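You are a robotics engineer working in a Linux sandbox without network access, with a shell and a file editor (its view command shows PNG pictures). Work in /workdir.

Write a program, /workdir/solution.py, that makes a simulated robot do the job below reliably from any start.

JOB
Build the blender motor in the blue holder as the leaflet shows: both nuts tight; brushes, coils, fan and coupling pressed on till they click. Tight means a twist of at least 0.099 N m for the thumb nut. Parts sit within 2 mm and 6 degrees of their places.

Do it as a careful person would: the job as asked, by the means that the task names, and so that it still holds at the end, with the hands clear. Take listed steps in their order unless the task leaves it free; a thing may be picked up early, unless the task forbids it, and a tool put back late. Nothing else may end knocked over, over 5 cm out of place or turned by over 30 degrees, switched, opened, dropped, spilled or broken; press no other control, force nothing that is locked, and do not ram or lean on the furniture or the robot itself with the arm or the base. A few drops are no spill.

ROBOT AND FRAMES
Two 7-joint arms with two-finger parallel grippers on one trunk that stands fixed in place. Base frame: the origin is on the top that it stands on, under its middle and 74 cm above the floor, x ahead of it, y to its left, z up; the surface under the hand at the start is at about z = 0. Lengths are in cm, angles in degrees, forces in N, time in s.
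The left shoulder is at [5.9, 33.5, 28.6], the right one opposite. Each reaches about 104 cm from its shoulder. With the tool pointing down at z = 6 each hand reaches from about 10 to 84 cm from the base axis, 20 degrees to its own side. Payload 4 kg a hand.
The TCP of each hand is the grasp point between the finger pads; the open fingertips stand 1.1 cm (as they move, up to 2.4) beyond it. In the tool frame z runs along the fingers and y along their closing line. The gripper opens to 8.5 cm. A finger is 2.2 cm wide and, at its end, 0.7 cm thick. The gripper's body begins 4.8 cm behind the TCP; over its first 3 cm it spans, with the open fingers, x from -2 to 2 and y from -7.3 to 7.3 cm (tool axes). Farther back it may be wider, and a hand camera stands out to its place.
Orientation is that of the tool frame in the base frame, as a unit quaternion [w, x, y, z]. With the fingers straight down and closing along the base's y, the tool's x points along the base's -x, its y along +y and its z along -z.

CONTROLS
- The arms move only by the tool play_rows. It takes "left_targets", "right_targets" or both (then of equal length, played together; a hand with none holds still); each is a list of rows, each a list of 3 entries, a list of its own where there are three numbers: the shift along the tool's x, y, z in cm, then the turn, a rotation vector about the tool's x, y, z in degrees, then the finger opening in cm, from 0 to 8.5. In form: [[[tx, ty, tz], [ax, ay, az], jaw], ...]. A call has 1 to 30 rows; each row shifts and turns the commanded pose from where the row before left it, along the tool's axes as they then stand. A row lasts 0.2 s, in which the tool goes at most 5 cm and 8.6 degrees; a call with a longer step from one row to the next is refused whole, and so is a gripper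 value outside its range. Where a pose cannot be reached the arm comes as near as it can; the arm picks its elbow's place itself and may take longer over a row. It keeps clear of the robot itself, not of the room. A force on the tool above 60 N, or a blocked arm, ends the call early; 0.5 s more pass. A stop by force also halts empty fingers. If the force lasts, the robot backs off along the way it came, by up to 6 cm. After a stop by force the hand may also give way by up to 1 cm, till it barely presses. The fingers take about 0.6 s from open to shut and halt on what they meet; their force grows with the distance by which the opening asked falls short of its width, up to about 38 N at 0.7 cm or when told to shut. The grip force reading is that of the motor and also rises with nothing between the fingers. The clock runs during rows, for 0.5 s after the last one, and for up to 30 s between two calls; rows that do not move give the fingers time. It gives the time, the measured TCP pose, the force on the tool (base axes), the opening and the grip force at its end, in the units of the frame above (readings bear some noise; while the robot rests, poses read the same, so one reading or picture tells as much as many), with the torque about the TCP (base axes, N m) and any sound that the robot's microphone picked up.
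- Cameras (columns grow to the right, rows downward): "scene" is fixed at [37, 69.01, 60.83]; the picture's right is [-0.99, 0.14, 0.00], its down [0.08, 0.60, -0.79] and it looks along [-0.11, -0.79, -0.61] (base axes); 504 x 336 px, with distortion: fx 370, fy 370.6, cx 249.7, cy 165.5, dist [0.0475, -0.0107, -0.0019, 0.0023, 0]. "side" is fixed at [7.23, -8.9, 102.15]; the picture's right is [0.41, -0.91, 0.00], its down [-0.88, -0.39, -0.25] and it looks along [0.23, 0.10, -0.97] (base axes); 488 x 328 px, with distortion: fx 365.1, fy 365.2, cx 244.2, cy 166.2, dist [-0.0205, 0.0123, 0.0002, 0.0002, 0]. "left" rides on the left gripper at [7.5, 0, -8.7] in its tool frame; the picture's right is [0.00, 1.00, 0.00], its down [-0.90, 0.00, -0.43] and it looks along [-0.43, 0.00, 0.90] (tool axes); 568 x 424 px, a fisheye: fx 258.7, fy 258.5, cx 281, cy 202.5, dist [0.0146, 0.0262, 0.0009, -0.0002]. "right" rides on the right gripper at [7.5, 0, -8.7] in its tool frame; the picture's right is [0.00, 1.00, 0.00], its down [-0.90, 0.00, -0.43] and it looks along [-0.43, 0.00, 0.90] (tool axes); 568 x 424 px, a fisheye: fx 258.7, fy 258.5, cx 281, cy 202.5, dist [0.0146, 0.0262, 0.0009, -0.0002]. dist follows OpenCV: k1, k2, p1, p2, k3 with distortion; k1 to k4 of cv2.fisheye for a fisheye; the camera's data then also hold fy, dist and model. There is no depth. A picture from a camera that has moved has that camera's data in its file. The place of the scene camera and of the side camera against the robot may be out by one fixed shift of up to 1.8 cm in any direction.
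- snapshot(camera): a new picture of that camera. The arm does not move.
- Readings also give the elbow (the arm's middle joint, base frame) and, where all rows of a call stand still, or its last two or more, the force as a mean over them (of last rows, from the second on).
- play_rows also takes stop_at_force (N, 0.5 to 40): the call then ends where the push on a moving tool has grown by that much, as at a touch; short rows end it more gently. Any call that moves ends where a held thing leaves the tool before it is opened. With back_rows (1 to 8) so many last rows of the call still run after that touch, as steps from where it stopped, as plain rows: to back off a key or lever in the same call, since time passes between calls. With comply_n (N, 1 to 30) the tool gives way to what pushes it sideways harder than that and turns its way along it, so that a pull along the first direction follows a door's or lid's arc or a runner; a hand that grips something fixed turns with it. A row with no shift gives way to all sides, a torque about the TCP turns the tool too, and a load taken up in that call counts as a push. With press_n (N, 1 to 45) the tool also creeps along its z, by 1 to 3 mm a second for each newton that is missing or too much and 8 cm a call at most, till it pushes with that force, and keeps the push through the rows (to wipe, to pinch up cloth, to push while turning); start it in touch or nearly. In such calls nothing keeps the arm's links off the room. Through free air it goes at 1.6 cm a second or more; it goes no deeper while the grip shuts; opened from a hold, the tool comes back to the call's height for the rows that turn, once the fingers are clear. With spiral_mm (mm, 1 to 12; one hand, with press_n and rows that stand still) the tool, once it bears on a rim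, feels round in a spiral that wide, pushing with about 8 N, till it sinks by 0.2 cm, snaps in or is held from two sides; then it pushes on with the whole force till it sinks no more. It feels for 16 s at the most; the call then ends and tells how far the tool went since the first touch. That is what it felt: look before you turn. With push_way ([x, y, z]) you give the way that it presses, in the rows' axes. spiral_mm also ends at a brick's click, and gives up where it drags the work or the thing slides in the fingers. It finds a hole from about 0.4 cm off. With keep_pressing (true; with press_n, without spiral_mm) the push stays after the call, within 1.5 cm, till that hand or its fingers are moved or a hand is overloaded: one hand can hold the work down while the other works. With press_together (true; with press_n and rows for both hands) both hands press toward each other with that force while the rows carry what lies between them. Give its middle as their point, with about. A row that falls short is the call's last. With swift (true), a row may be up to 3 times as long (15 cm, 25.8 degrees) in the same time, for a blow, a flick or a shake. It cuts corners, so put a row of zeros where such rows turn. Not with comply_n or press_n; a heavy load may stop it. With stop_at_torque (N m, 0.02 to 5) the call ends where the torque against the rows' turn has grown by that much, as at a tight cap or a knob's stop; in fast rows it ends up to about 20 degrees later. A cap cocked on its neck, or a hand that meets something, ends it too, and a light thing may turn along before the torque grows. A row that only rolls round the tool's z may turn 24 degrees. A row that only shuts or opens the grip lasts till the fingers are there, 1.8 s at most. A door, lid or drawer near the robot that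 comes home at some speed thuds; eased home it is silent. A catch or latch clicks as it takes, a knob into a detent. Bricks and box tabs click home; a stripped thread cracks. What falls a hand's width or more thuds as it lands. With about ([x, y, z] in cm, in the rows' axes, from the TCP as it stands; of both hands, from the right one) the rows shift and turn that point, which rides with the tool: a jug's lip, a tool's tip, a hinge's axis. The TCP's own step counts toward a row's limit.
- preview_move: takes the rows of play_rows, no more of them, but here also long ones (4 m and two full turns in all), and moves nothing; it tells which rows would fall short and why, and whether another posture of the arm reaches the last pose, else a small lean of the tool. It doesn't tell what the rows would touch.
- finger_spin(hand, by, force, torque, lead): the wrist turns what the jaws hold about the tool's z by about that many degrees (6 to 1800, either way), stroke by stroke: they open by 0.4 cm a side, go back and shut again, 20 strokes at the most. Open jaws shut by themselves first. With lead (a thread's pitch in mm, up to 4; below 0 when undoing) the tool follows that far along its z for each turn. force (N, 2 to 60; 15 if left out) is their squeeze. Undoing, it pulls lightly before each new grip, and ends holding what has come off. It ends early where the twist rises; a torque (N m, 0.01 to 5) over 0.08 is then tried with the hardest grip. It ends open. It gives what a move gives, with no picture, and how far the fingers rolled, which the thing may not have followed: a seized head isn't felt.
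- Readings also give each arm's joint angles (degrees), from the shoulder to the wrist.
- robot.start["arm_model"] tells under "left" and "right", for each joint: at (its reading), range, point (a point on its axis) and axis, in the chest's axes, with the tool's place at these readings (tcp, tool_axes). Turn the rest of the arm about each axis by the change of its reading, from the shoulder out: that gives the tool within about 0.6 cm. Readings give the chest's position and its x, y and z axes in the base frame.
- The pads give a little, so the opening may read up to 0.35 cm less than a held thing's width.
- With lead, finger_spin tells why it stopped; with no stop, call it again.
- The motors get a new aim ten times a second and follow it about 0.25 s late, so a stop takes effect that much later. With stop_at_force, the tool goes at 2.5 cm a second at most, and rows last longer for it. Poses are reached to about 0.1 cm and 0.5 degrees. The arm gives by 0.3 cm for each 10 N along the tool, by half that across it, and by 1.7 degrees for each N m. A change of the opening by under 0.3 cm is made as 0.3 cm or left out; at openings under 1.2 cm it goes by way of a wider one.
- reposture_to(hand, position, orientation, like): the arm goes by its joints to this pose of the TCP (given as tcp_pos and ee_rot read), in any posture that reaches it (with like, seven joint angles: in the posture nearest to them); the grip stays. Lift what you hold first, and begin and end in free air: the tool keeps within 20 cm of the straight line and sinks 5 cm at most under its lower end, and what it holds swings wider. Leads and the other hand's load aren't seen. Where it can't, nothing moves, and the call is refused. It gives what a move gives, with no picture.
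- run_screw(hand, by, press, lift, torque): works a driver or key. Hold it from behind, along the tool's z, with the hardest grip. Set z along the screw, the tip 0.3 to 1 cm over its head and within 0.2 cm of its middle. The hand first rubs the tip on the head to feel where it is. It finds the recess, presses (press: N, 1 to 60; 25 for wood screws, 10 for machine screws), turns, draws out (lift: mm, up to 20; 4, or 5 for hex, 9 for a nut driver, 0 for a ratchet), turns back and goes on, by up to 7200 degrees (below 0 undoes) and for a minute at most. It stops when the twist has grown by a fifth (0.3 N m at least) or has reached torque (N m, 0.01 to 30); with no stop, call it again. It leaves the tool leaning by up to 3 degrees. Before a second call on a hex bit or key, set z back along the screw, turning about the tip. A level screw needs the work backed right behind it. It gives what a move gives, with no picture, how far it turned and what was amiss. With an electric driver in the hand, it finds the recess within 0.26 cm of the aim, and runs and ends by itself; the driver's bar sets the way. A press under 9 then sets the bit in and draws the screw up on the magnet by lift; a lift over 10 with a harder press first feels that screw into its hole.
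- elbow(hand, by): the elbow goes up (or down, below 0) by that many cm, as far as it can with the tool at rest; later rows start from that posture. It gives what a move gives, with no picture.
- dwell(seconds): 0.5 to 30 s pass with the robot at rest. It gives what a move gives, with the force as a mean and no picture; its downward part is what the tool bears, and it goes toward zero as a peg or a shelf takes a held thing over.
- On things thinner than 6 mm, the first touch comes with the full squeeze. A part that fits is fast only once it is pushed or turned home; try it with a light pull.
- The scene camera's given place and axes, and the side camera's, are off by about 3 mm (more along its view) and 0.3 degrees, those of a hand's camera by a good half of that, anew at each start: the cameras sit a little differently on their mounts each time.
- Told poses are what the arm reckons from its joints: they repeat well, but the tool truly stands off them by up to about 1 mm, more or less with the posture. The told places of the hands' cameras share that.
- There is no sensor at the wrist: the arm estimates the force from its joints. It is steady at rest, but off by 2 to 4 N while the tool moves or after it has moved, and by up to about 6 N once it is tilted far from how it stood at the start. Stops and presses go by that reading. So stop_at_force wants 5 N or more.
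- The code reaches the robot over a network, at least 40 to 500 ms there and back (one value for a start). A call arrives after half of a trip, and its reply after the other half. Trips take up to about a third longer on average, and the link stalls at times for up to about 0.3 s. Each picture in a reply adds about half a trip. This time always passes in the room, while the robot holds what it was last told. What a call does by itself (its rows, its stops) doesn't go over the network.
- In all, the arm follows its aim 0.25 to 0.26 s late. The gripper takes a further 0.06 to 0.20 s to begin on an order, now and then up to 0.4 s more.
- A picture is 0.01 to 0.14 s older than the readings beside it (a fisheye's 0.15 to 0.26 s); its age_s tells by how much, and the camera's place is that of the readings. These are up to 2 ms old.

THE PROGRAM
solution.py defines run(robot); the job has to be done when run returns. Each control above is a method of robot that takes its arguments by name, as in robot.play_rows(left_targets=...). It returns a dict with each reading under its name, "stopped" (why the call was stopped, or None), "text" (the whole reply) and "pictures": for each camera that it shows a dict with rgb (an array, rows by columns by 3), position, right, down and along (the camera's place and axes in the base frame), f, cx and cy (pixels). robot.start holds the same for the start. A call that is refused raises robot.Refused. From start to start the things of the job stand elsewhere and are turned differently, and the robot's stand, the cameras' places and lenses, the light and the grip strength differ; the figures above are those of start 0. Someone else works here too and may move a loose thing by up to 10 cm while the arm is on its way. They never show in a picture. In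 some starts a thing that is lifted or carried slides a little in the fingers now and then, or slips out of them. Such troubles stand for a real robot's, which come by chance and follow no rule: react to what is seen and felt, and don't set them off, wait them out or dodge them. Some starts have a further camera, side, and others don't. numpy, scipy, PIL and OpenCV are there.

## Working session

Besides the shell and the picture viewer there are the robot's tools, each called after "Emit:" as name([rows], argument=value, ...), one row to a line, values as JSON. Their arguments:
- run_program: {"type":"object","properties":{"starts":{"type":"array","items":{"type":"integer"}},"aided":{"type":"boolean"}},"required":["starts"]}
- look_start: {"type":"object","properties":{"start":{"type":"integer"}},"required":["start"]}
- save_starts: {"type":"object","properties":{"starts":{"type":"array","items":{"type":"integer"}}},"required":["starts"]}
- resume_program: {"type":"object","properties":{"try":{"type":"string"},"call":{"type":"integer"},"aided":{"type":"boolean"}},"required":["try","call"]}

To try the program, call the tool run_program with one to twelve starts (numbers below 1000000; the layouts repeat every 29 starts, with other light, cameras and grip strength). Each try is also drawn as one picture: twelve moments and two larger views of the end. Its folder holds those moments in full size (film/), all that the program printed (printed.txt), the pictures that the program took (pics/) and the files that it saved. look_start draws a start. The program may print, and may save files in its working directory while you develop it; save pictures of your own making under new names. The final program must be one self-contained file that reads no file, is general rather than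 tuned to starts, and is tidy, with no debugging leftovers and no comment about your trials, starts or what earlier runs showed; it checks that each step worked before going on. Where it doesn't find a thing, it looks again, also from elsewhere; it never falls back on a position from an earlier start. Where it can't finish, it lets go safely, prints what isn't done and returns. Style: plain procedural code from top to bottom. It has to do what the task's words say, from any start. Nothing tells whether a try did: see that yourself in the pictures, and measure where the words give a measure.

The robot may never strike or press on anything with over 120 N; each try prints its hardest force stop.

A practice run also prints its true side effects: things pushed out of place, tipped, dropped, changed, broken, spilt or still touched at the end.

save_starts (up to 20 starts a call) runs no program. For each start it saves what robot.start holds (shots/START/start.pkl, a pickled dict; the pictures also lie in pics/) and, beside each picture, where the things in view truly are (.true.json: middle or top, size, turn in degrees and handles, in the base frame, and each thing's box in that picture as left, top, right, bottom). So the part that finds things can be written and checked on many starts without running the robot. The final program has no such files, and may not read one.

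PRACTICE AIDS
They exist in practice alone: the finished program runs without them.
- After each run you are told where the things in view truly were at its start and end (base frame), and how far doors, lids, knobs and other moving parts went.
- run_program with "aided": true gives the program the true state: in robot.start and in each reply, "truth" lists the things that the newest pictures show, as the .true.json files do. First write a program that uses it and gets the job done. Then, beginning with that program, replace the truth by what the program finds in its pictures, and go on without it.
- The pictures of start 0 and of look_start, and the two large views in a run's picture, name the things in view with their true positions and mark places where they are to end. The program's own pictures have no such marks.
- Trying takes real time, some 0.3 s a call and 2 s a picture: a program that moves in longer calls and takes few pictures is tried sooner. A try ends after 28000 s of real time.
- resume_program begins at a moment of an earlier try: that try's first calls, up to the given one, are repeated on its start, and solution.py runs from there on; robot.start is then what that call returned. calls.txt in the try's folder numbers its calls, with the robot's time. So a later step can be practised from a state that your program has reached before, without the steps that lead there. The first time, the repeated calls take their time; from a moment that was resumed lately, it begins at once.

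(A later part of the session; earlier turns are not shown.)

```bash
cd /workdir/dev; for r in 357 373; do grep "DROP\|TROUBLE\|=== step\|^truth brush plate\|fit holder\|^inspect\|^grip plate" ../runs/040_start$r/log.txt | sed -n '/step plate 0/,$p' | sed 's/array(//g; s/  */ /g' | cut -c1-160 | head -27; echo; done
```

```text
=== step plate 0 call 431
DROP plate [63.7 1.5 19.61]
TROUBLE the plate slipped out
=== step plate 1 call 448
inspect [63.71 1.51 1. ] ('plate', [67.77, 1.36, 1.32]), [-0.28, 0. , 0.96]), [0.81, 0.5 , 0.73]))
=== step plate 2 call 492
truth brush plate off [ 0.01 0.07 -0.05] tilt 15 yaw 179.0 z [0.3, 2.3]
truth brush plate off [0.61 0.73 0.45] tilt 0 yaw -179.0 z [1.6, 2.0]
truth brush plate off [1.31 0.83 0.15] tilt 19 yaw -179.0 z [0.4, 2.6]
TROUBLE there is no way to take the plate
=== step plate 3 call 500
inspect [65.79 -2.13 1.35] ('plate', [67.11, -1.3 , 1.52]), [0.31, 0.02, 0.95]), [0.97, 0.57, 0.86]))
grip plate 108 moved [0. 0. 0.] q 0.342 | wide [ 0.04 -0.01 0.16] [-0.01 -1.56 0.03] q 0.341 | true [-0.02 -0.01 -0.2 ] 36
fit holder [107, 108] [50.05 4.98 0. ] moved [-0.02 0.05 -0. ] [-0. 0. 0.03] q 0.599
truth brush plate off [0.09 0.02 0.4 ] tilt 13 yaw -2.0 z [8.4, 10.2] | host [-0.1 0. 4.9] tilt 0 [2.3, 6.5]
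grip plate 110 moved [0. 0. 0.] q 0.382 | wide [-0.09 -0. -0.36] [ 0.22 -12.79 0.17] q 0.657 | true [-0.08 0. -0.63] 13
fit holder [109, 110] [50.06 5.01 0. ] moved [0.02 0.03 0. ] [ 0. 0. -0.15] q 0.482
truth brush plate off [0.06 0.05 0.34] tilt 10 yaw -2.0 z [11.1, 12.6] | host [ 1.5 -0.1 6.9] tilt 4 [2.5, 7.2]
truth brush plate off [ 0.05 -0.03 0.56] tilt 12 yaw -2.0 z [10.6, 12.5] | host [ 1.5 -0. 6.6] tilt 4 [2.5, 7.2]
truth brush plate off [0.14 0.01 0.61] tilt 14 yaw -2.0 z [10.4, 12.4] | host [ 1.2 -0. 6.6] tilt 3 [2.6, 7.1]
grip plate 112 moved [0. 0. 0.] q 0.296 | wide [-0.06 0.01 -0.22] [ 0.02 -1.18 0.01] q 0.305 | true [-0.21 -0.05 -0.66] 33
fit holder [111, 112] [50.04 5.01 0. ] moved [-0.03 0.01 0. ] [-0. 0. 0.1] q 0.494
truth brush plate off [0.02 0.01 0.85] tilt 41 yaw -5.0 z [9.4, 14.1] | host [ 1.9 -0. 7. ] tilt 0 [2.7, 6.9]
truth brush plate off [-0.02 -0.03 0.99] tilt 60 yaw -10.0 z [8.1, 14.2] | host [ 2.1 -0.1 6.4] tilt 0 [2.7, 6.9]
truth brush plate off [0.02 0.05 0.96] tilt 60 yaw -11.0 z [5.4, 11.4] | host [ 2.1 -0.2 3.6] tilt 0 [2.7, 6.9]
truth brush plate off [0.02 0.05 0.96] tilt 60 yaw -11.0 z [5.4, 11.4] | host [ 2.1 -0.2 3.6] tilt 0 [2.7, 6.9]
truth brush plate off [-0.34 0.09 -0.1 ] tilt 55 yaw 0.0 z [4.2, 9.4] | host [ 2.4 -0.21 2. ] tilt 0 [2.7, 6.9]

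=== step plate 0 call 512
truth brush plate off [ 0.17 -0.06 -0.23] tilt 8 yaw 162.0 z [0.3, 1.7]
truth brush plate off [-1.08 2.24 0.07] tilt 0 yaw 166.0 z [1.1, 1.5]
truth brush plate off [-1.08 2.34 -0.03] tilt 12 yaw 166.0 z [0.2, 2.2]
TROUBLE there is no way to take the plate
=== step plate 1 call 522
inspect [69.98 1.46 1.23] ('plate', [68.77, 3.79, 1.19]), [ 0.19, -0.07, 0.98]), [1.21, 0.68, 0.96]))
grip plate 104 moved [0. 0. 0.] q 0.512 | wide [-0. -0.01 0.01] [0.22 0.97 0. ] q 0.479 | true [ 0.13 -0.03 0.05] 2
truth brush plate off [ 0.13 -0.02 0.02] tilt 2 yaw 159.0 z [0.2, 1.0]
truth brush plate off [ 0.13 -0.02 0.02] tilt 2 yaw 159.0 z [0.2, 1.0]
truth brush plate off [ 0.07 -0. -0. ] tilt 0 yaw 158.0 z [0.0, 0.4]
=== step plate 2 call 559
DROP plate [49.87 5.09 18.18]
TROUBLE the plate slipped out
=== step plate 3 call 575
fit holder [110, 111, 112] [49.95 5.08 0. ] moved [ 0.02 -0.01 0. ] [-0. 0. 0.05] q 0.552
inspect [49.93 5.09 6.9 ] ('plate', [49.99, 5.23, 9.47]), [-0.21, -0.06, 0.97]), [0.89, 0.58, 0.78]))
grip plate 117 moved [0. 0. 0.] q 0.289 | wide [-0.12 0.02 -0.04] [-0.03 -2.62 0.03] q 0.313 | true [-0.01 0.06 -0.07] 37
fit holder [116, 117] [49.95 5. 0. ] moved [-0. -0.08 0. ] [ 0. 0. -0.04] q 0.478
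truth brush plate off [0.05 0.03 0.16] tilt 39 yaw 176.0 z [7.5, 12.0] | host [-2.3 0.19 5. ] tilt 0 [2.7, 6.9]
grip plate 119 moved [0. 0. 0.] q 0.273 | wide [-0.1 0. -0.13] [-0.05 4.2 0.04] q 0.279 | true [ 0. -0.01 -0.21] 40
fit holder [118, 119] [49.96 5. 0. ] moved [0.01 0. 0. ] [0. 0. 0.05] q 0.511
truth brush plate off [0.03 0.04 0.12] tilt 41 yaw 175.0 z [7.4, 12.1] | host [-2.3 0.19 4.9 ] tilt 0 [2.7, 6.9]
truth brush plate off [0.01 0.03 0.13] tilt 41 yaw 176.0 z [5.2, 9.9] | host [-2.5 0.19 2.7 ] tilt 0 [2.7, 6.9]
truth brush plate off [0.01 0.03 0.13] tilt 41 yaw 176.0 z [5.2, 9.9] | host [-2.5 0.19 2.7 ] tilt 0 [2.7, 6.9]
truth brush plate off [-0.06 0.2 -0.1 ] tilt 56 yaw 169.0 z [4.3, 9.3] | host [-2.4 0.39 2. ] tilt 0 [2.7, 6.9]
=== step plate 4 call 643
```

```bash
cd /workdir/dev; grep "DROP\|TROUBLE\|=== step\|^truth\|^fit holder\|^fit stand\|^fit rotor\|^inspect\|^grip\|^left\|wider\|^plan\|^slid" ../runs/040_start370/log.txt | sed -n '/step short spacer 0/,$p' | sed 's/array(//g; s/  */ /g' | cut -c1-165 | head -100
```

```text
=== step short spacer 0 call 272
plan short spacer ('right', [2.43, 1.12, 0.74, 0.9 ]), 'to', [47., 5., 6.]), [-0., -0., 1.]))
slid? [-0.01 0. 0.06] [-0.15 0.64] 0.732
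grip short spacer 55 moved [0. 0. 0.] q 0.732 | wide [ 0. -0.01 -0.05] [0.01 0.85 0. ] q 0.723 | true [-0.02 -0.11 0.05] 0
fit holder [54, 55] [45.07 5. -0. ] moved [ 0.14 -0.03 0. ] [ 0. 0. -0.09] q 0.718
truth short spacer off [-0.12 0.03 0.01] tilt 0 yaw 180.0 z [5.7, 6.7] | host [ 2.2 -0.09 1.8 ] tilt 0 [2.3, 6.5]
left [-0. -0.02 -0.01] mouth 4.6 0 0
truth short spacer off [-0.12 0.03 0.01] tilt 0 yaw 180.0 z [5.7, 6.7] | host [ 2.2 -0.09 1.8 ] tilt 0 [2.3, 6.5]
truth short spacer off [-0.09 -0.03 -0.06] tilt 0 yaw 180.0 z [5.7, 6.7] | host [ 2.2 -0.09 1.8 ] tilt 0 [2.3, 6.5]
=== step short spacer 1 call 309
=== step short spacer 0 call 309
plan short spacer ('right', [2.9 , 1.12, 0.74, 0.9 ]), 'to', [43., 5., 6.]), [-0., -0., 1.]))
 wider short spacer 0.518 0.516 [-0. 0. -0.]
TROUBLE the fingers did not get hold of the short spacer
=== step short spacer 1 call 325
inspect [12.54 1.02 0.9 ] None
inspect [21.3 2.5 0.6] ('short spacer', [21.52, 2.56, 0.9 ]), [-0., 0., 1.]), [0.47, 0.53, 0.78]))
plan short spacer ('right', [2.45, 1.12, 0.74, 0.9 ]), 'to', [43., 5., 6.]), [-0., -0., 1.]))
slid? [-0.01 -0. 0.06] [-0.13 0.79] 0.648
grip short spacer 74 moved [0. 0. 0.] q 0.648 | wide [-0.06 -0.01 0.01] [-0.01 0.14 0. ] q 0.659 | true [-0.01 -0.1 -0. ] 0
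fit holder [73, 74] [45.08 5.01 -0. ] moved [0.01 0.02 0. ] [-0. 0. 0.06] q 0.733
truth short spacer off [-0.15 0.05 0.01] tilt 0 yaw -165.0 z [5.7, 6.7] | host [-2.3 -0.01 1.8 ] tilt 0 [2.3, 6.5]
left [ 0.02 0.03 -0.01] mouth 4.6 0 0
truth short spacer off [-0.15 0.05 0.01] tilt 0 yaw -165.0 z [5.7, 6.7] | host [-2.3 -0.01 1.8 ] tilt 0 [2.3, 6.5]
truth short spacer off [-0.04 0.06 0.04] tilt 0 yaw -165.0 z [5.7, 6.7] | host [-2.3 -0.01 1.8 ] tilt 0 [2.3, 6.5]
=== step short spacer 2 call 410
=== step rotor 0 call 410
plan rotor ('left', [0.41, 0.8 , 0.97, 0.9 ]), 'to', [45., 5., 1.]), [0., 0., 1.]))
fit rotor [77, 78] [ 45.82 -11.1 0.7 ] moved [-0. -0.14 -0. ] [-0. 0. 0.02] q 0.648
fit rotor [77, 78, 79] [ 45.82 -11.13 0.7 ] moved [ 0. -0.03 -0. ] [-0. 0. 0.25] q 0.616
DROP rotor [45.07 4.99 11.26]
slid? [ 0.02 0.05 -0.19] [-0.75 -1.6 ] 0.384
grip rotor 81 moved [0. 0. 0.] q 0.384 | wide [-0.23 -0.01 -0.18] [-0.3 -4.61 -0.02] q 0.395 | true [-0.44 -0.02 3.36] 6
fit holder [80, 81] [44.99 5.07 -0. ] moved [-0.09 0.05 -0. ] [-0. 0. 0.24] q 0.617
truth wound rotor off [-0.33 0.33 -3.36] tilt 6 yaw -176.0 z [1.7, 14.0] | host [-0.2 0.2 3.5] tilt 0 [2.3, 6.5]
left [ 0.14 -0.1 4.46] mouth 3.6 0 0
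slid? [-0.01 0.07 -0.02] [-0.74 -0.17] 0.4
grip rotor 83 moved [0. 0. 0.] q 0.4 | wide [-0.3 -0.01 -0.07] [-0.27 -3.15 -0.01] q 0.379 | true [-0.32 -0.07 3.36] 7
fit holder [82, 83] [44.96 5.04 -0. ] moved [-0.03 -0.03 -0. ] [-0. 0. 0.11] q 0.625
truth wound rotor off [-0.24 0.28 -3.36] tilt 6 yaw -178.0 z [1.7, 14.1] | host [-0.2 0.3 3.5] tilt 0 [2.3, 6.5]
left [ 0.05 -0.02 4.46] mouth 3.6 0 0
truth wound rotor off [-0.23 0.32 -2.88] tilt 7 yaw -178.0 z [1.7, 14.1] | host [-0.2 0.2 3.5] tilt 1 [2.3, 6.5]
left [ 0.11 -0.09 3.98] mouth 3.6 0.11 0
truth wound rotor off [-0.24 0.32 -2.88] tilt 6 yaw -178.0 z [1.7, 14.0] | host [-0.2 0.3 3.5] tilt 0 [2.3, 6.5]
left [ 0.06 -0.08 3.98] mouth 3.6 -0.11 0
slid? [-0.08 0.11 0.12] [-0.66 1.13] 0.418
grip rotor 85 moved [0. 0. 0.] q 0.418 | wide [-0.06 -0.03 -0.01] [-0.21 -3.18 -0.01] q 0.448 | true [-0.37 0.01 2.91] 6
fit holder [84, 85] [44.97 5.05 -0. ] moved [ 0.01 0.01 -0. ] [ 0. 0. -0.08] q 0.65
truth wound rotor off [-0.27 0.31 -2.96] tilt 6 yaw -178.0 z [1.7, 14.0] | host [-0.3 0.2 3.4] tilt 0 [2.3, 6.5]
left [-0. -0.04 3.96] mouth 3.6 0 0
truth wound rotor off [-0.23 0.25 -2.93] tilt 7 yaw -179.0 z [1.6, 14.1] | host [-0.3 0.2 3.4] tilt 0 [2.3, 6.5]
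left [-0.04 0.01 3.93] mouth 3.6 0.11 0
truth wound rotor off [-0.27 0.24 -2.92] tilt 7 yaw -179.0 z [1.6, 14.1] | host [-0.3 0.2 3.4] tilt 1 [2.3, 6.5]
left [-0. 0.02 3.92] mouth 3.6 -0.11 0
truth wound rotor off [-0.31 0.34 -2.88] tilt 7 yaw -179.0 z [1.7, 14.0] | host [-0.3 0.2 3.5] tilt 0 [2.3, 6.5]
left [ 0.09 -0.1 3.98] mouth 3.6 0.05 0.1
truth wound rotor off [-0.23 0.24 -2.93] tilt 7 yaw -179.0 z [1.6, 14.1] | host [-0.3 0.2 3.4] tilt 1 [2.3, 6.5]
left [-0.11 0.01 3.93] mouth 3.6 -0.05 -0.1
truth wound rotor off [-0.25 0.26 -2.93] tilt 7 yaw -179.0 z [1.7, 14.0] | host [-0.2 0.2 3.4] tilt 0 [2.3, 6.5]
left [ 0.07 -0.02 3.93] mouth 3.6 -0.05 0.1
truth wound rotor off [-0.28 0.22 -2.93] tilt 7 yaw -179.0 z [1.6, 14.0] | host [-0.3 0.2 3.4] tilt 1 [2.3, 6.5]
left [0.02 0.03 3.93] mouth 3.6 0.05 -0.1
truth wound rotor off [-0.16 0.19 -2.86] tilt 8 yaw -179.0 z [1.7, 14.1] | host [-0.3 0.2 3.5] tilt 1 [2.3, 6.5]
left [-0.1 0.06 3.96] mouth 3.6 0.18 0.1
truth wound rotor off [-0.28 0.3 -2.82] tilt 7 yaw -179.0 z [1.7, 14.1] | host [-0.3 0.3 3.5] tilt 0 [2.3, 6.5]
left [ 0.01 -0.05 3.92] mouth 3.6 -0.18 -0.1
truth wound rotor off [-0.37 0.44 -2.82] tilt 5 yaw -179.0 z [1.7, 14.0] | host [-0.2 0.3 3.5] tilt 0 [2.3, 6.5]
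left [ 0.23 -0.21 3.92] mouth 3.6 -0.18 0.1
truth wound rotor off [-0.13 0.21 -2.81] tilt 8 yaw -179.0 z [1.6, 14.1] | host [-0.2 0.3 3.5] tilt 2 [2.2, 6.6]
left [-0.15 0.14 3.91] mouth 3.6 0.18 -0.1
truth wound rotor off [-0.17 0.17 -2.88] tilt 8 yaw -179.0 z [1.6, 14.1] | host [-0.3 0.2 3.4] tilt 1 [2.2, 6.6]
left [-0.12 0.1 3.88] mouth 3.6 0 0.2
truth wound rotor off [-0.27 0.3 -2.8 ] tilt 6 yaw -180.0 z [1.7, 14.0] | host [-0.2 0.2 3.5] tilt 1 [2.3, 6.5]
left [ 0.07 -0.04 3.9 ] mouth 3.6 0 -0.2
TROUBLE the rotor did not go in
=== step rotor 1 call 507
slid? [0. 0.04 0.07] [-0.42 0.62] 0.322
grip rotor 87 moved [0. 0. 0.] q 0.322 | wide [-0.28 0. 0.07] [-0.3 -3.71 -0.02] q 0.343 | true [-0.5 -0.35 2.65] 6
fit stand [86, 87] [ 45.8 -11.1 -0. ] moved [-0.02 -0.14 -0. ] [0. 0. 0.39] q 0.751
truth wound rotor off [-0.24 0.64 -2.76] tilt 5 yaw 170.0 z [0.6, 12.9]
left [-0.16 -0.39 2.72] mouth 1.6 0 0
slid? [0.21 0.18 0.23] [-0.13 2.17] 0.3
grip rotor 89 moved [0. 0. 0.] q 0.3 | wide [-0.15 -0.01 0.05] [-0.21 -9.95 -0.03] q 0.489 | true [-0.31 -0.12 2.53] 7
 wider stand 0.173 0.632 [-0.7 -0.62 -0. ]
fit stand [88, 89] [ 45.14 -11.87 -0. ] moved [-0.66 -0.78 -0. ] [ 0. 0. -3.36] q 0.632
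truth wound rotor off [-0.18 0.35 -2.25] tilt 5 yaw 170.0 z [0.6, 12.9]
left [-0.24 0.14 2.21] mouth 1.6 0 0
truth wound rotor off [-0.23 0.5 -2.17] tilt 3 yaw 169.0 z [0.7, 12.8]
left [-0.01 -0.18 2.23] mouth 1.6 0.11 0
truth wound rotor off [-0.29 0.58 -2.24] tilt 2 yaw 169.0 z [0.7, 12.8]
left [ 0.04 -0.21 2.2 ] mouth 1.6 -0.11 0
slid? [-0.25 -0.16 0.14] [0.46 1.03] 0.411
grip rotor 91 moved [0. 0. 0.] q 0.411 | wide [-0. 0.01 -0.17] [-0.26 10.54 0.05] q 0.325 | true [-0.57 0.21 2.19] 6
 wider stand 0.142 0.252 [-0.75 -0.82 -0. ]
fit stand [90, 91] [ 45.22 -11.94 -0. ] moved [ 0.08 -0.07 0. ] [ 0. -0. 0.31] q 0.142
TROUBLE the stand is not where it was
=== step rotor 2 call 538
slid? [-0.11 -0.12 0.14] [0.67 1.26] 0.429
grip rotor 93 moved [0. 0. 0.] q 0.429 | wide [-0.39 -0.03 -0.17] [-0.17 -5.13 0.01] q 0.44 | true [-0.58 -0.01 2.22] 2
 wider stand 0.319 0.318 [-0.01 -0. 0. ]
```

```bash
cd /workdir; cp /tmp/solution_038.py solution.py; wc solution.py; ls dev; wc -l dev/m*.py
```

```text
 1894 12932 98864 solution.py
all.py
an.py
b1.py
b2.py
b3.py
b4.py
b5.py
b6.py
b7.py
b8.py
ba.py
br.sh
c1.py
c10.py
c2.py
c3.py
c4.py
c5.py
c6.py
c7.py
c8.py
c9.py
d_log.py
dbg.py
e1.py
e2.py
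e3.py
e4.py
e5.py
ends.py
ex1.py
ex2.py
ex3.py
ex4.py
ex5.py
ex6.py
f.sh
f1.py
f2.py
f3.py
f4.py
f5.py
f6.py
f7.py
fin.sh
g.sh
k1.py
kin0.py
leaf.py
lg.sh
lib0.py
lint.py
m1_geom.py
m2_shapes.py
m3_parts.py
m4_fit.py
m5_arm.py
m6_find.py
m7_grasp.py
m8_look.py
m9_job.py
mk.sh
mount11.npy
p1.py
p2.py
p3.py
r1.py
r2.py
r3.py
r4.py
sub.py
t1.py
t10.py
t11.py
t2.py
t3.py
t4.py
t5.py
t6.py
t7.py
t8.py
t9.py
v.py
x1.py
x2.py
x_drag.py
x_drop.py
    97 dev/m1_geom.py
   121 dev/m2_shapes.py
   140 dev/m3_parts.py
   119 dev/m4_fit.py
   344 dev/m5_arm.py
   348 dev/m6_find.py
   219 dev/m7_grasp.py
   174 dev/m8_look.py
   391 dev/m9_job.py
  1953 total
```

```bash
cd /workdir/dev; cat m9_job.py
```

```text
# ---------------------------------------------------------------- handling parts

# Where round its aim a hole is felt for: along the fingers' faces, and across them.
PROBES = [(0, 0), (0.11, 0), (-0.11, 0), (0.05, 0.1), (-0.05, -0.1), (-0.05, 0.1), (0.05, -0.1),
          (0.18, 0.1), (-0.18, -0.1), (-0.18, 0.1), (0.18, -0.1), (0, 0.2), (0, -0.2)]
PRESSES = (12, 18, 24, 30, 35, 40, 45)      # N, with which a part is pressed in turn till it clicks
STROKE = 70         # how far the fingers turn a nut at a time; the shaft leaves room for no more
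TWIST = 0.13        # N m, which a nut must bear to count as tight


def check_grip(hand, view):
    """Follows the held part if the view shows that it has slid down in the fingers."""
    part = world['held'][hand]
    pose = view['tool'] @ part['in hand']
    lower, quality = fit(part['shape'], pose, [view], [0.03, 0.03, 0.3, 1, 1, 0.3], standing(), 14)
    drop = (pose - lower)[2, 3]
    pixels = project(view, apply(lower, part['shape']['middle'])) - project(view, apply(pose, part['shape']['middle']))
    log('slid?', (lower - pose)[:3, 3], pixels, quality)  #dbg
    log_grip(hand, view, pose, quality)  #dbg
    if quality > SURE and drop > 0.1 and np.linalg.norm(pixels) > 1.6:
        part['pose'] = shift(z=-drop) @ pose
        part['in hand'] = inverse(view['tool']) @ part['pose']


def take(part, plan):
    """Picks a part up."""
    hand, (width, wide), hold = plan['hand'], plan['widths'], plan['twin'] @ plan['hold']
    set_jaw(hand, wide)
    travel(hand, approach(part['pose'] @ hold))
    glide(hand, part['pose'] @ hold @ shift(z=1.5 - BACK_OFF))
    views = two_views(hand)
    if not refit(part, views, usual_slack(part)):
        forget(part)
        raise Trouble('the %s is not where it was' % part['kind'])
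    if mistaken(part, views):
        raise Trouble('the %s lies otherwise than it seemed' % part['kind'])
    if not all_in_place(views, part):
        raise Trouble('something near the %s has moved' % part['kind'])
    glide(hand, part['pose'] @ hold @ shift(z=-3))
    # The force reading may stop the hand once in free air.
    reached = any(glide(hand, part['pose'] @ hold, stop_at_force=7) for _ in range(2))
    if reached:
        refit(part, views + [look(hand)], np.array(usual_slack(part)) / 2, 4)
        set_jaw(hand, 0)
    if not (reached and width - 0.5 < opening(hand) < width + 0.2):
        set_jaw(hand, wide)
        draw_back(hand, -tool(hand)[:3, 2], BACK_OFF)
        forget(part)
        raise Trouble('the fingers did not get hold of the %s' % part['kind'])
    # The closing fingers square the part up and centre it between them.
    off_aim = (inverse(tool(hand)) @ part['pose'] @ hold)[:3, 3] * [1, 0, 1]
    part.update({'in hand': frame(off_aim) @ inverse(plan['hold']), 'width': width, 'wide': wide, 'clicked': False, 'pushes': 0})
    world['held'][hand], world['clicks'] = part, 0
    draw_back(hand, Z, 1.5)


def bring(hand, goal, host=None, short=0.0):
    """Lowers the held part to a goal, or to so much short of it. If the goal lies in a host, it follows where that is seen."""
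    part, origin = world['held'][hand], host or {'pose': frame()}
    place, part['goal'] = inverse(origin['pose']) @ goal, goal

    def tool_at(height, aside=0 * Z):
        return frame(aside + height * Z) @ origin['pose'] @ place @ inverse(part['in hand'])

    # The mouth is the height over the goal at which the part is still just clear of everything.
    mouth = 0.4 + next((height for height in np.arange(12, 0, -0.2)
                        if clearance({**part, 'pose': shift(z=height) @ goal}, standing(), 0.2) < 0.15), 0)
    tolerance, rim = max(0.15, (mouth - short - 0.6) / 4) if host else 0.8, 0
    # A brush comes in from the outside, so that it does not land on the commutator.
    outward = 0.4 * unit((goal - origin['pose'])[:3, 3] * [1, 1, 0]) * (host is not None and part['kind'] == 'brush')
    travel(hand, [tool_at(max(mouth + 2, 14 - goal[2, 3]) if host else 4, outward), tool_at(0)])
    for count in (1, 3, len(PROBES)):
        glide(hand, tool_at(mouth + 0.9, outward))
        views = two_views(hand)
        check_grip(hand, views[-1])
        if host and not refit(host, views, [0.15, 0.15, 0, 0, 0, 0.5]):
            raise Trouble('the %s is not where it was' % host['kind'])
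        glide(hand, tool_at(mouth, outward), stop_at_force=6)
        for along, athwart in PROBES[:count]:
            aside = along * np.cross(tool(hand)[:3, 1], Z) + athwart * tool(hand)[:3, 1]
            if aside.any() or outward.any():
                glide(hand, tool_at(mouth, aside), stop_at_force=6)
            glide(hand, tool_at(short, aside), 0.5, stop_at_force=5)
            if host and part['kind'] == 'coupling':
                # It binds as soon as it meets the shaft, so only a push shows whether it is going on.
                press(hand, PRESSES[:2])
            left = (part['pose'] - origin['pose'] @ place)[2, 3] - short
            log_truth(part)  #dbg
            log('left', (part['pose'] - origin['pose'] @ place)[:3, 3] - short * Z, 'mouth', mouth, along, athwart)  #dbg
            # It is in if it got to the goal, or nearly there and clearly deeper than where it was stopped before.
            rim = max(rim, left)
            if left < tolerance or left < min(tolerance + 0.1, rim - 0.28):
                return
            glide(hand, tool_at(mouth, aside), 1.0)
    raise Trouble('the %s did not go in' % part['kind'])


def press(hand, forces):
    """Presses straight down with one force after the other, till something clicks, and eases off.

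    The arm gives way to the side under the load. That is made up for as the force grows, and undone in the end.
    """
    start, made_up = world['aim'][hand], np.zeros((2, 3))
    for force in forces:
        if not world['clicks']:
            now = tool(hand)
            back = np.array([((start - now)[:3, 3] * [1, 1, 0]) @ now[:3, :3], rotation_between(now, start)])
            play(hand, [back] + still(5), press_n=force, push_way=(-now[2, :3]).tolist())
            made_up += back
            if world['held'][hand]: log_truth(world['held'][hand])  #dbg
    play(hand, [-made_up / 2] * 2 + still(4), press_n=4, push_way=(-start[2, :3]).tolist())
    world['aim'][hand] = tool(hand)


def let_go(hand, expected, rise=0.0):
    """Opens the fingers, draws back and sees where the part has come to rest. Its height is known but for the rise."""
    part, world['held'][hand] = world['held'][hand], None
    log_truth(part)  #dbg
    set_jaw(hand, part['wide'] - 0.1)
    part['pose'] = expected
    draw_back(hand, -tool(hand)[:3, 2], 4)
    see_again(hand, part, rise)


def see_again(hand, part, rise):
    """Looks where a part has come to rest, unless a click has told that."""
    part['clicked'] = part['kind'] in CLICKING and world['clicks'] > 0
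    if not part['clicked']:
        views = two_views(hand)
        if not refit(part, views, [0.08, 0.08, rise, 0, 0, 3] if rise else usual_slack(part)):
            forget(part)
        all_in_place(views, part)
    log_truth(part)  #dbg


def set_down(hand, goal):
    """Leaves the held part on the mat, or the rotor in its stand."""
    part = world['held'][hand]
    in_stand = part['kind'] == 'rotor' and goal[2, 2] > 0.9
    bring(hand, goal, world['stand'] if in_stand else None, 0.04)
    let_go(hand, goal if in_stand else shift(z=-lowest({**part, 'pose': goal})) @ goal)


def put_aside(hand):
    """Sets down what a hand is left holding: upright if that can be done, else lying, else on what is right under it."""
    part = world['held'][hand]
    hold, widths = inverse(part['in hand']), (part['width'], part['wide'])
    draw_back(hand, Z, 1.5)
    for attitude in ATTITUDES[part['kind']]:
        places = np.array(upright_places(part) if attitude[2, 2] > 0.9 else free_places(part, attitude)).reshape(-1, 1, 4, 4)
        places, _ = reachable((places @ twins(part['kind'])).reshape(-1, 4, 4), hold, 65)
        for drop in DROPS + (1.1,):
            _, goal, _ = best_stance(hand, shift(z=drop) @ places, [(hold, 1)], widths, standing(), np.inf)
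            if goal is not None:
                return set_down(hand, goal)
    glide(hand, shift(z=-lowest(part)) @ world['aim'][hand], 1.0, stop_at_force=5)
    let_go(hand, part['pose'])


def reach_over(part, tips, width, sweep=0):
    """Takes a hand over a part in the motor, its fingertips to the handiest of some poses that count from the part's foot."""
    def tool_at(tip):
        return frame(part['pose'][:3, 3], world['holder']['pose'][:3, :3]) @ tip @ shift(z=fingertips(width)) @ DOWN

    def route(tip):
        return approach(tool_at(tip)) + [tool_at(tip) @ turn(Z, yaw) for yaw in (sweep, 0, -sweep)]

    hand, tip = min(product(HANDS, tips), key=lambda option: best_posture(option[0], route(option[1]))[0]
                    + 50 * (not hand_fits(tool_at(option[1]), (width, width), standing(part))))
    set_jaw(hand, width)
    travel(hand, route(tip))
    glide(hand, tool_at(tip) @ shift(z=-3.5))
    if not refit(part, two_views(hand), [0.1, 0.1, 0.1, 0, 0, 0]):
        forget(part)
        raise Trouble('the %s is not where it was' % part['kind'])
    if not glide(hand, tool_at(tip), stop_at_force=7):
        draw_back(hand, Z, 4)
        raise Trouble('the fingers met something over the %s' % part['kind'])
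    return hand


def push_home(part, other):
    """Presses a part home with the fingertips. If it is a brush, the other one may click with it."""
    over = shift(z=part['shape']['skin'][:, 2].max() + 0.4)
    if part['kind'] == 'brush':
        # The plate rocks under one brush alone. So there is a finger on each, and the one on this brush is a little lower.
        side = np.sign(apply(inverse(world['holder']['pose']), middle(part))[1])
        hand = reach_over(part, [over @ shift(y=-side * SLOT) @ turn(X, -side * 2.5) @ turn(Z, yaw) for yaw in (0, 180)], 3.1)
    else:
        width = 1.3 if part['kind'] in ('fan', 'bearing') else 0        # these have the shaft between the fingers
        hand = reach_over(part, [over @ turn(Z, yaw) for yaw in range(0, 360, 90)], width)
    world['clicks'] = 0
    press(hand, PRESSES if part['kind'] in CLICKING else (8,))
    part['pushes'] = part.get('pushes', 0) + 1
    if other is not None and world['clicks'] > 1:
        other['clicked'] = True
    draw_back(hand, Z, 3)
    see_again(hand, part, 0.2)


def drag(part, goal):
    """Drags a part that cannot be gripped under the fingertips: into its pocket if it lies on the rim, else to more room."""
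    plan = plan_drag(part, [(goal - part['pose'])[:3, 3] * [1, 1, 0]] if distance(part['pose'], goal) < 1.2 else ways_out(part))
    if plan:
        hand, pose, way = plan
        set_jaw(hand, 0)
        travel(hand, approach(pose))
        glide(hand, pose, stop_at_force=7)
        count, down = int(np.linalg.norm(way) / 0.3) + 1, (-pose[2, :3]).tolist()
        play(hand, still(5), press_n=6, push_way=down)
        log_truth(part)  #dbg
        play(hand, [(way @ pose[:3, :3] / count, (0, 0, 0))] * count + still(2), press_n=6, push_way=down)
        world['aim'][hand], part['pose'] = tool(hand), frame(way) @ part['pose']
        log_truth(part)  #dbg
        draw_back(hand, Z, 3)
        log_truth(part)  #dbg


def tighten(nut):
    """Screws a nut down till it has twice running borne the twist, and ends with a stroke as hard as the fingers can make it."""
    seat = (world['holder']['pose'] - nut['pose'])[2, 3] + 9.0
    hand = reach_over(nut, [shift(z=max(seat + 0.9, 0.4)) @ turn(Z, yaw) for yaw in (0, 180)], 2.1, STROKE / 2)
    middle_of_stroke, stops = world['aim'][hand], 0

    def stroke(torque):
        glide(hand, middle_of_stroke @ turn(Z, -STROKE / 2))
        reply = act('finger_spin', hand=hand, by=STROKE, force=38, torque=torque, lead=0.8)
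        log_truth(nut)  #dbg
        world['aim'][hand] = tool(hand)
        return 'twist' in str(reply['stopped'])

    for _ in range(45):
        stops = stops + 1 if stroke(TWIST) else 0
        if stops == 2:
            stroke(2 * TWIST)
            break
    nut['tight'], nut['pose'] = stops == 2, shift(z=seat) @ nut['pose']
    glide(hand, middle_of_stroke)
    draw_back(hand, Z, 3)
    see_again(hand, nut, 0.2)


# ---------------------------------------------------------------- the job

def shift_part(part):
    """Moves a part to where it is easier to take. Returns whether there is a way."""
    plan = plan_regrip(part)
    if plan:
        take(part, plan)
        set_down(plan['hand'], plan['goal'])
    return bool(plan)


def fit_part(part, place, short):
    """Takes an upright part to its place in the motor. Returns whether there is a way."""
    kind, holder = part['kind'], world['holder']
    above = shift(z=0 if kind in CLICKING else short)
    plan = plan_move(part, holder['pose'] @ above @ place @ twins(kind), [0], 33)
    if plan:
        hand, place = plan['hand'], inverse(holder['pose'] @ above) @ plan['goal']
        take(part, plan)
        bring(hand, holder['pose'] @ above @ place, holder, short - above[2, 3])
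        if kind in CLICKING and kind != 'brush':
            press(hand, PRESSES)
            log('pressed', (part['pose'] - holder['pose'] @ place)[:3, 3], world['clicks'])  #dbg
        seat, stays_up = holder['pose'] @ place, kind in CLICKING + ('nut',) and not world['clicks']
        let_go(hand, shift(z=stays_up * max((part['pose'] - seat)[2, 3], 0)) @ seat, 0.2)
    return bool(plan)


def in_the_way(part, *but):
    """The loose parts that lie on this part, or in the holder."""
    return [other for other in loose(part, *but) if np.linalg.norm((middle(other) - middle(world['holder']))[:2]) < 5
            or (separation(other, part) < 0.15 and middle(other)[2] > middle(part)[2])]


def occupant(kind, place):
    """The part of this kind that stands at a place in the motor or just over it, or None."""
    for part in standing():
        x, y, z = (inverse(world['holder']['pose'] @ place) @ part['pose'])[:3, 3]
        if part['kind'] == kind and part['pose'][2, 2] > 0.94 and np.hypot(x, y) < 0.4 and -0.5 < z < 1.1:
            return part
    return None


def fetch(kind, place, short, *but):
    """Does the next thing that brings a loose part of this kind nearer to a place in the motor."""
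    if not any(part['kind'] == kind for part in loose(*but)):
        search_bench(kind)
    parts, goal = [part for part in loose(*but) if part['kind'] == kind], world['holder']['pose'] @ place
    if not parts:
        raise Stuck('no %s was found' % kind)
    part = min(parts, key=lambda part: distance(part['pose'], goal) - 100 * part['pose'][2, 2])
    if any(shift_part(other) for other in in_the_way(part, *but)):
        return
    if part['pose'][2, 2] > 0.94 and fit_part(part, place, short):
        return
    neighbours = sorted(loose(part, *but), key=lambda other: separation(other, part))
    if shift_part(part) or any(shift_part(other) for other in neighbours if separation(other, part) < 6):
        return
    drag(part, goal)
    forget(part)
    raise Trouble('there is no way to take the %s' % kind)


def seated(part, goal):
    """Whether a part has clicked, or else is down at its goal and has been tightened or pushed as its kind needs."""
    pushes = 2 if part['kind'] in CLICKING else int(part['kind'] == 'bearing')
    worked = part.get('tight') if part['kind'] == 'nut' else part.get('pushes', 0) >= pushes
    return part.get('clicked') or (worked and (part['pose'] - goal)[2, 3] < 0.3)


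def advance(kind, place, short):
    """Does the next thing that a step of the leaflet needs. Returns whether the step is done."""
    for hand in HANDS:
        if world['held'][hand] is not None:
            put_aside(hand)
    search_near()
    goal, part = world['holder']['pose'] @ place, occupant(kind, place)
    other = occupant(kind, turn(Z, 180) @ place) if kind == 'brush' else None
    if part is None:
        fetch(kind, place, short, other)
    elif seated(part, goal):
        part['pose'] = frame(goal[:3, 3], part['pose'][:3, :3])
        part['place'] = inverse(world['holder']['pose']) @ part['pose']
        return True
    elif kind == 'nut':
        tighten(part)
    elif kind == 'brush' and other is None:
        fetch(kind, turn(Z, 180) @ place, short, part)
    elif kind in CLICKING + ('bearing',) and part.get('pushes', 0) < 2:
        push_home(part, other)
    else:
        fetch(kind, place, short, other)
    return False


def build_step(kind, position, short):
    """Fits one part, and tries again if something goes wrong."""
    troubles = Counter()
    for _ in range(25):
        log('=== step', kind, _, 'call', CALLS[0]); save(kind, position)  #dbg
        try:
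            if advance(kind, shift(*position), short):
                return
        except (Trouble, world['robot'].Refused) as trouble:
            log('TROUBLE', trouble)  #dbg
            world['failed'].append(world['errand'])
            troubles[str(trouble)] += 1
            if troubles[str(trouble)] == 6:
                raise Stuck(trouble)
            print('Trying again, because %s.' % trouble)
    raise Stuck('the %s did not stay in its place' % kind)


def begin(robot):
    """Raises the hands and finds the things on the bench."""
    world.update(robot=robot, reading=robot.start, things=[new_thing('trunk', frame())], lost=[], inspected=[], failed=[],
                 clicks=0, held=dict.fromkeys(HANDS), jaw=dict.fromkeys(HANDS, 8.5))
    world['aim'] = {hand: tool(hand) for hand in HANDS}
    world['mount'] = {hand: inverse(tool(hand)) @ camera_pose(robot.start['pictures'][hand]) for hand in HANDS}
    for hand in HANDS:
        glide(hand, raised(hand, tool(hand), 42), 4.0)
    views = survey(STATIONS[0])
    calibrate('left', views[:len(STATIONS[0])])
    calibrate('right', views[len(STATIONS[0]):])
    find_fixtures(views)
    search_near()
    follow_up(views)
    if missing():
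        follow_up(survey(STATIONS[1]))


def run(robot):
    steps, faults = list(STEPS), []
    try:
        begin(robot)
        while steps:
            build_step(*steps[0])
            steps.pop(0)
    except (Stuck, Trouble, robot.Refused) as reason:
        faults = [str(reason)] + ['the %s is not fitted' % kind for kind, _, _ in steps]
    for hand in HANDS:
        with suppress(Trouble):
            if world['held'][hand] is not None:
                put_aside(hand)
        with suppress(Trouble):
            park(hand)
    faults += ['the %s did not click' % part['kind'] for part in world['things']
               if 'place' in part and part['kind'] in CLICKING and not part.get('clicked')]
    print('Not done: ' + '; '.join(faults) if faults else 'The motor is built.')
```

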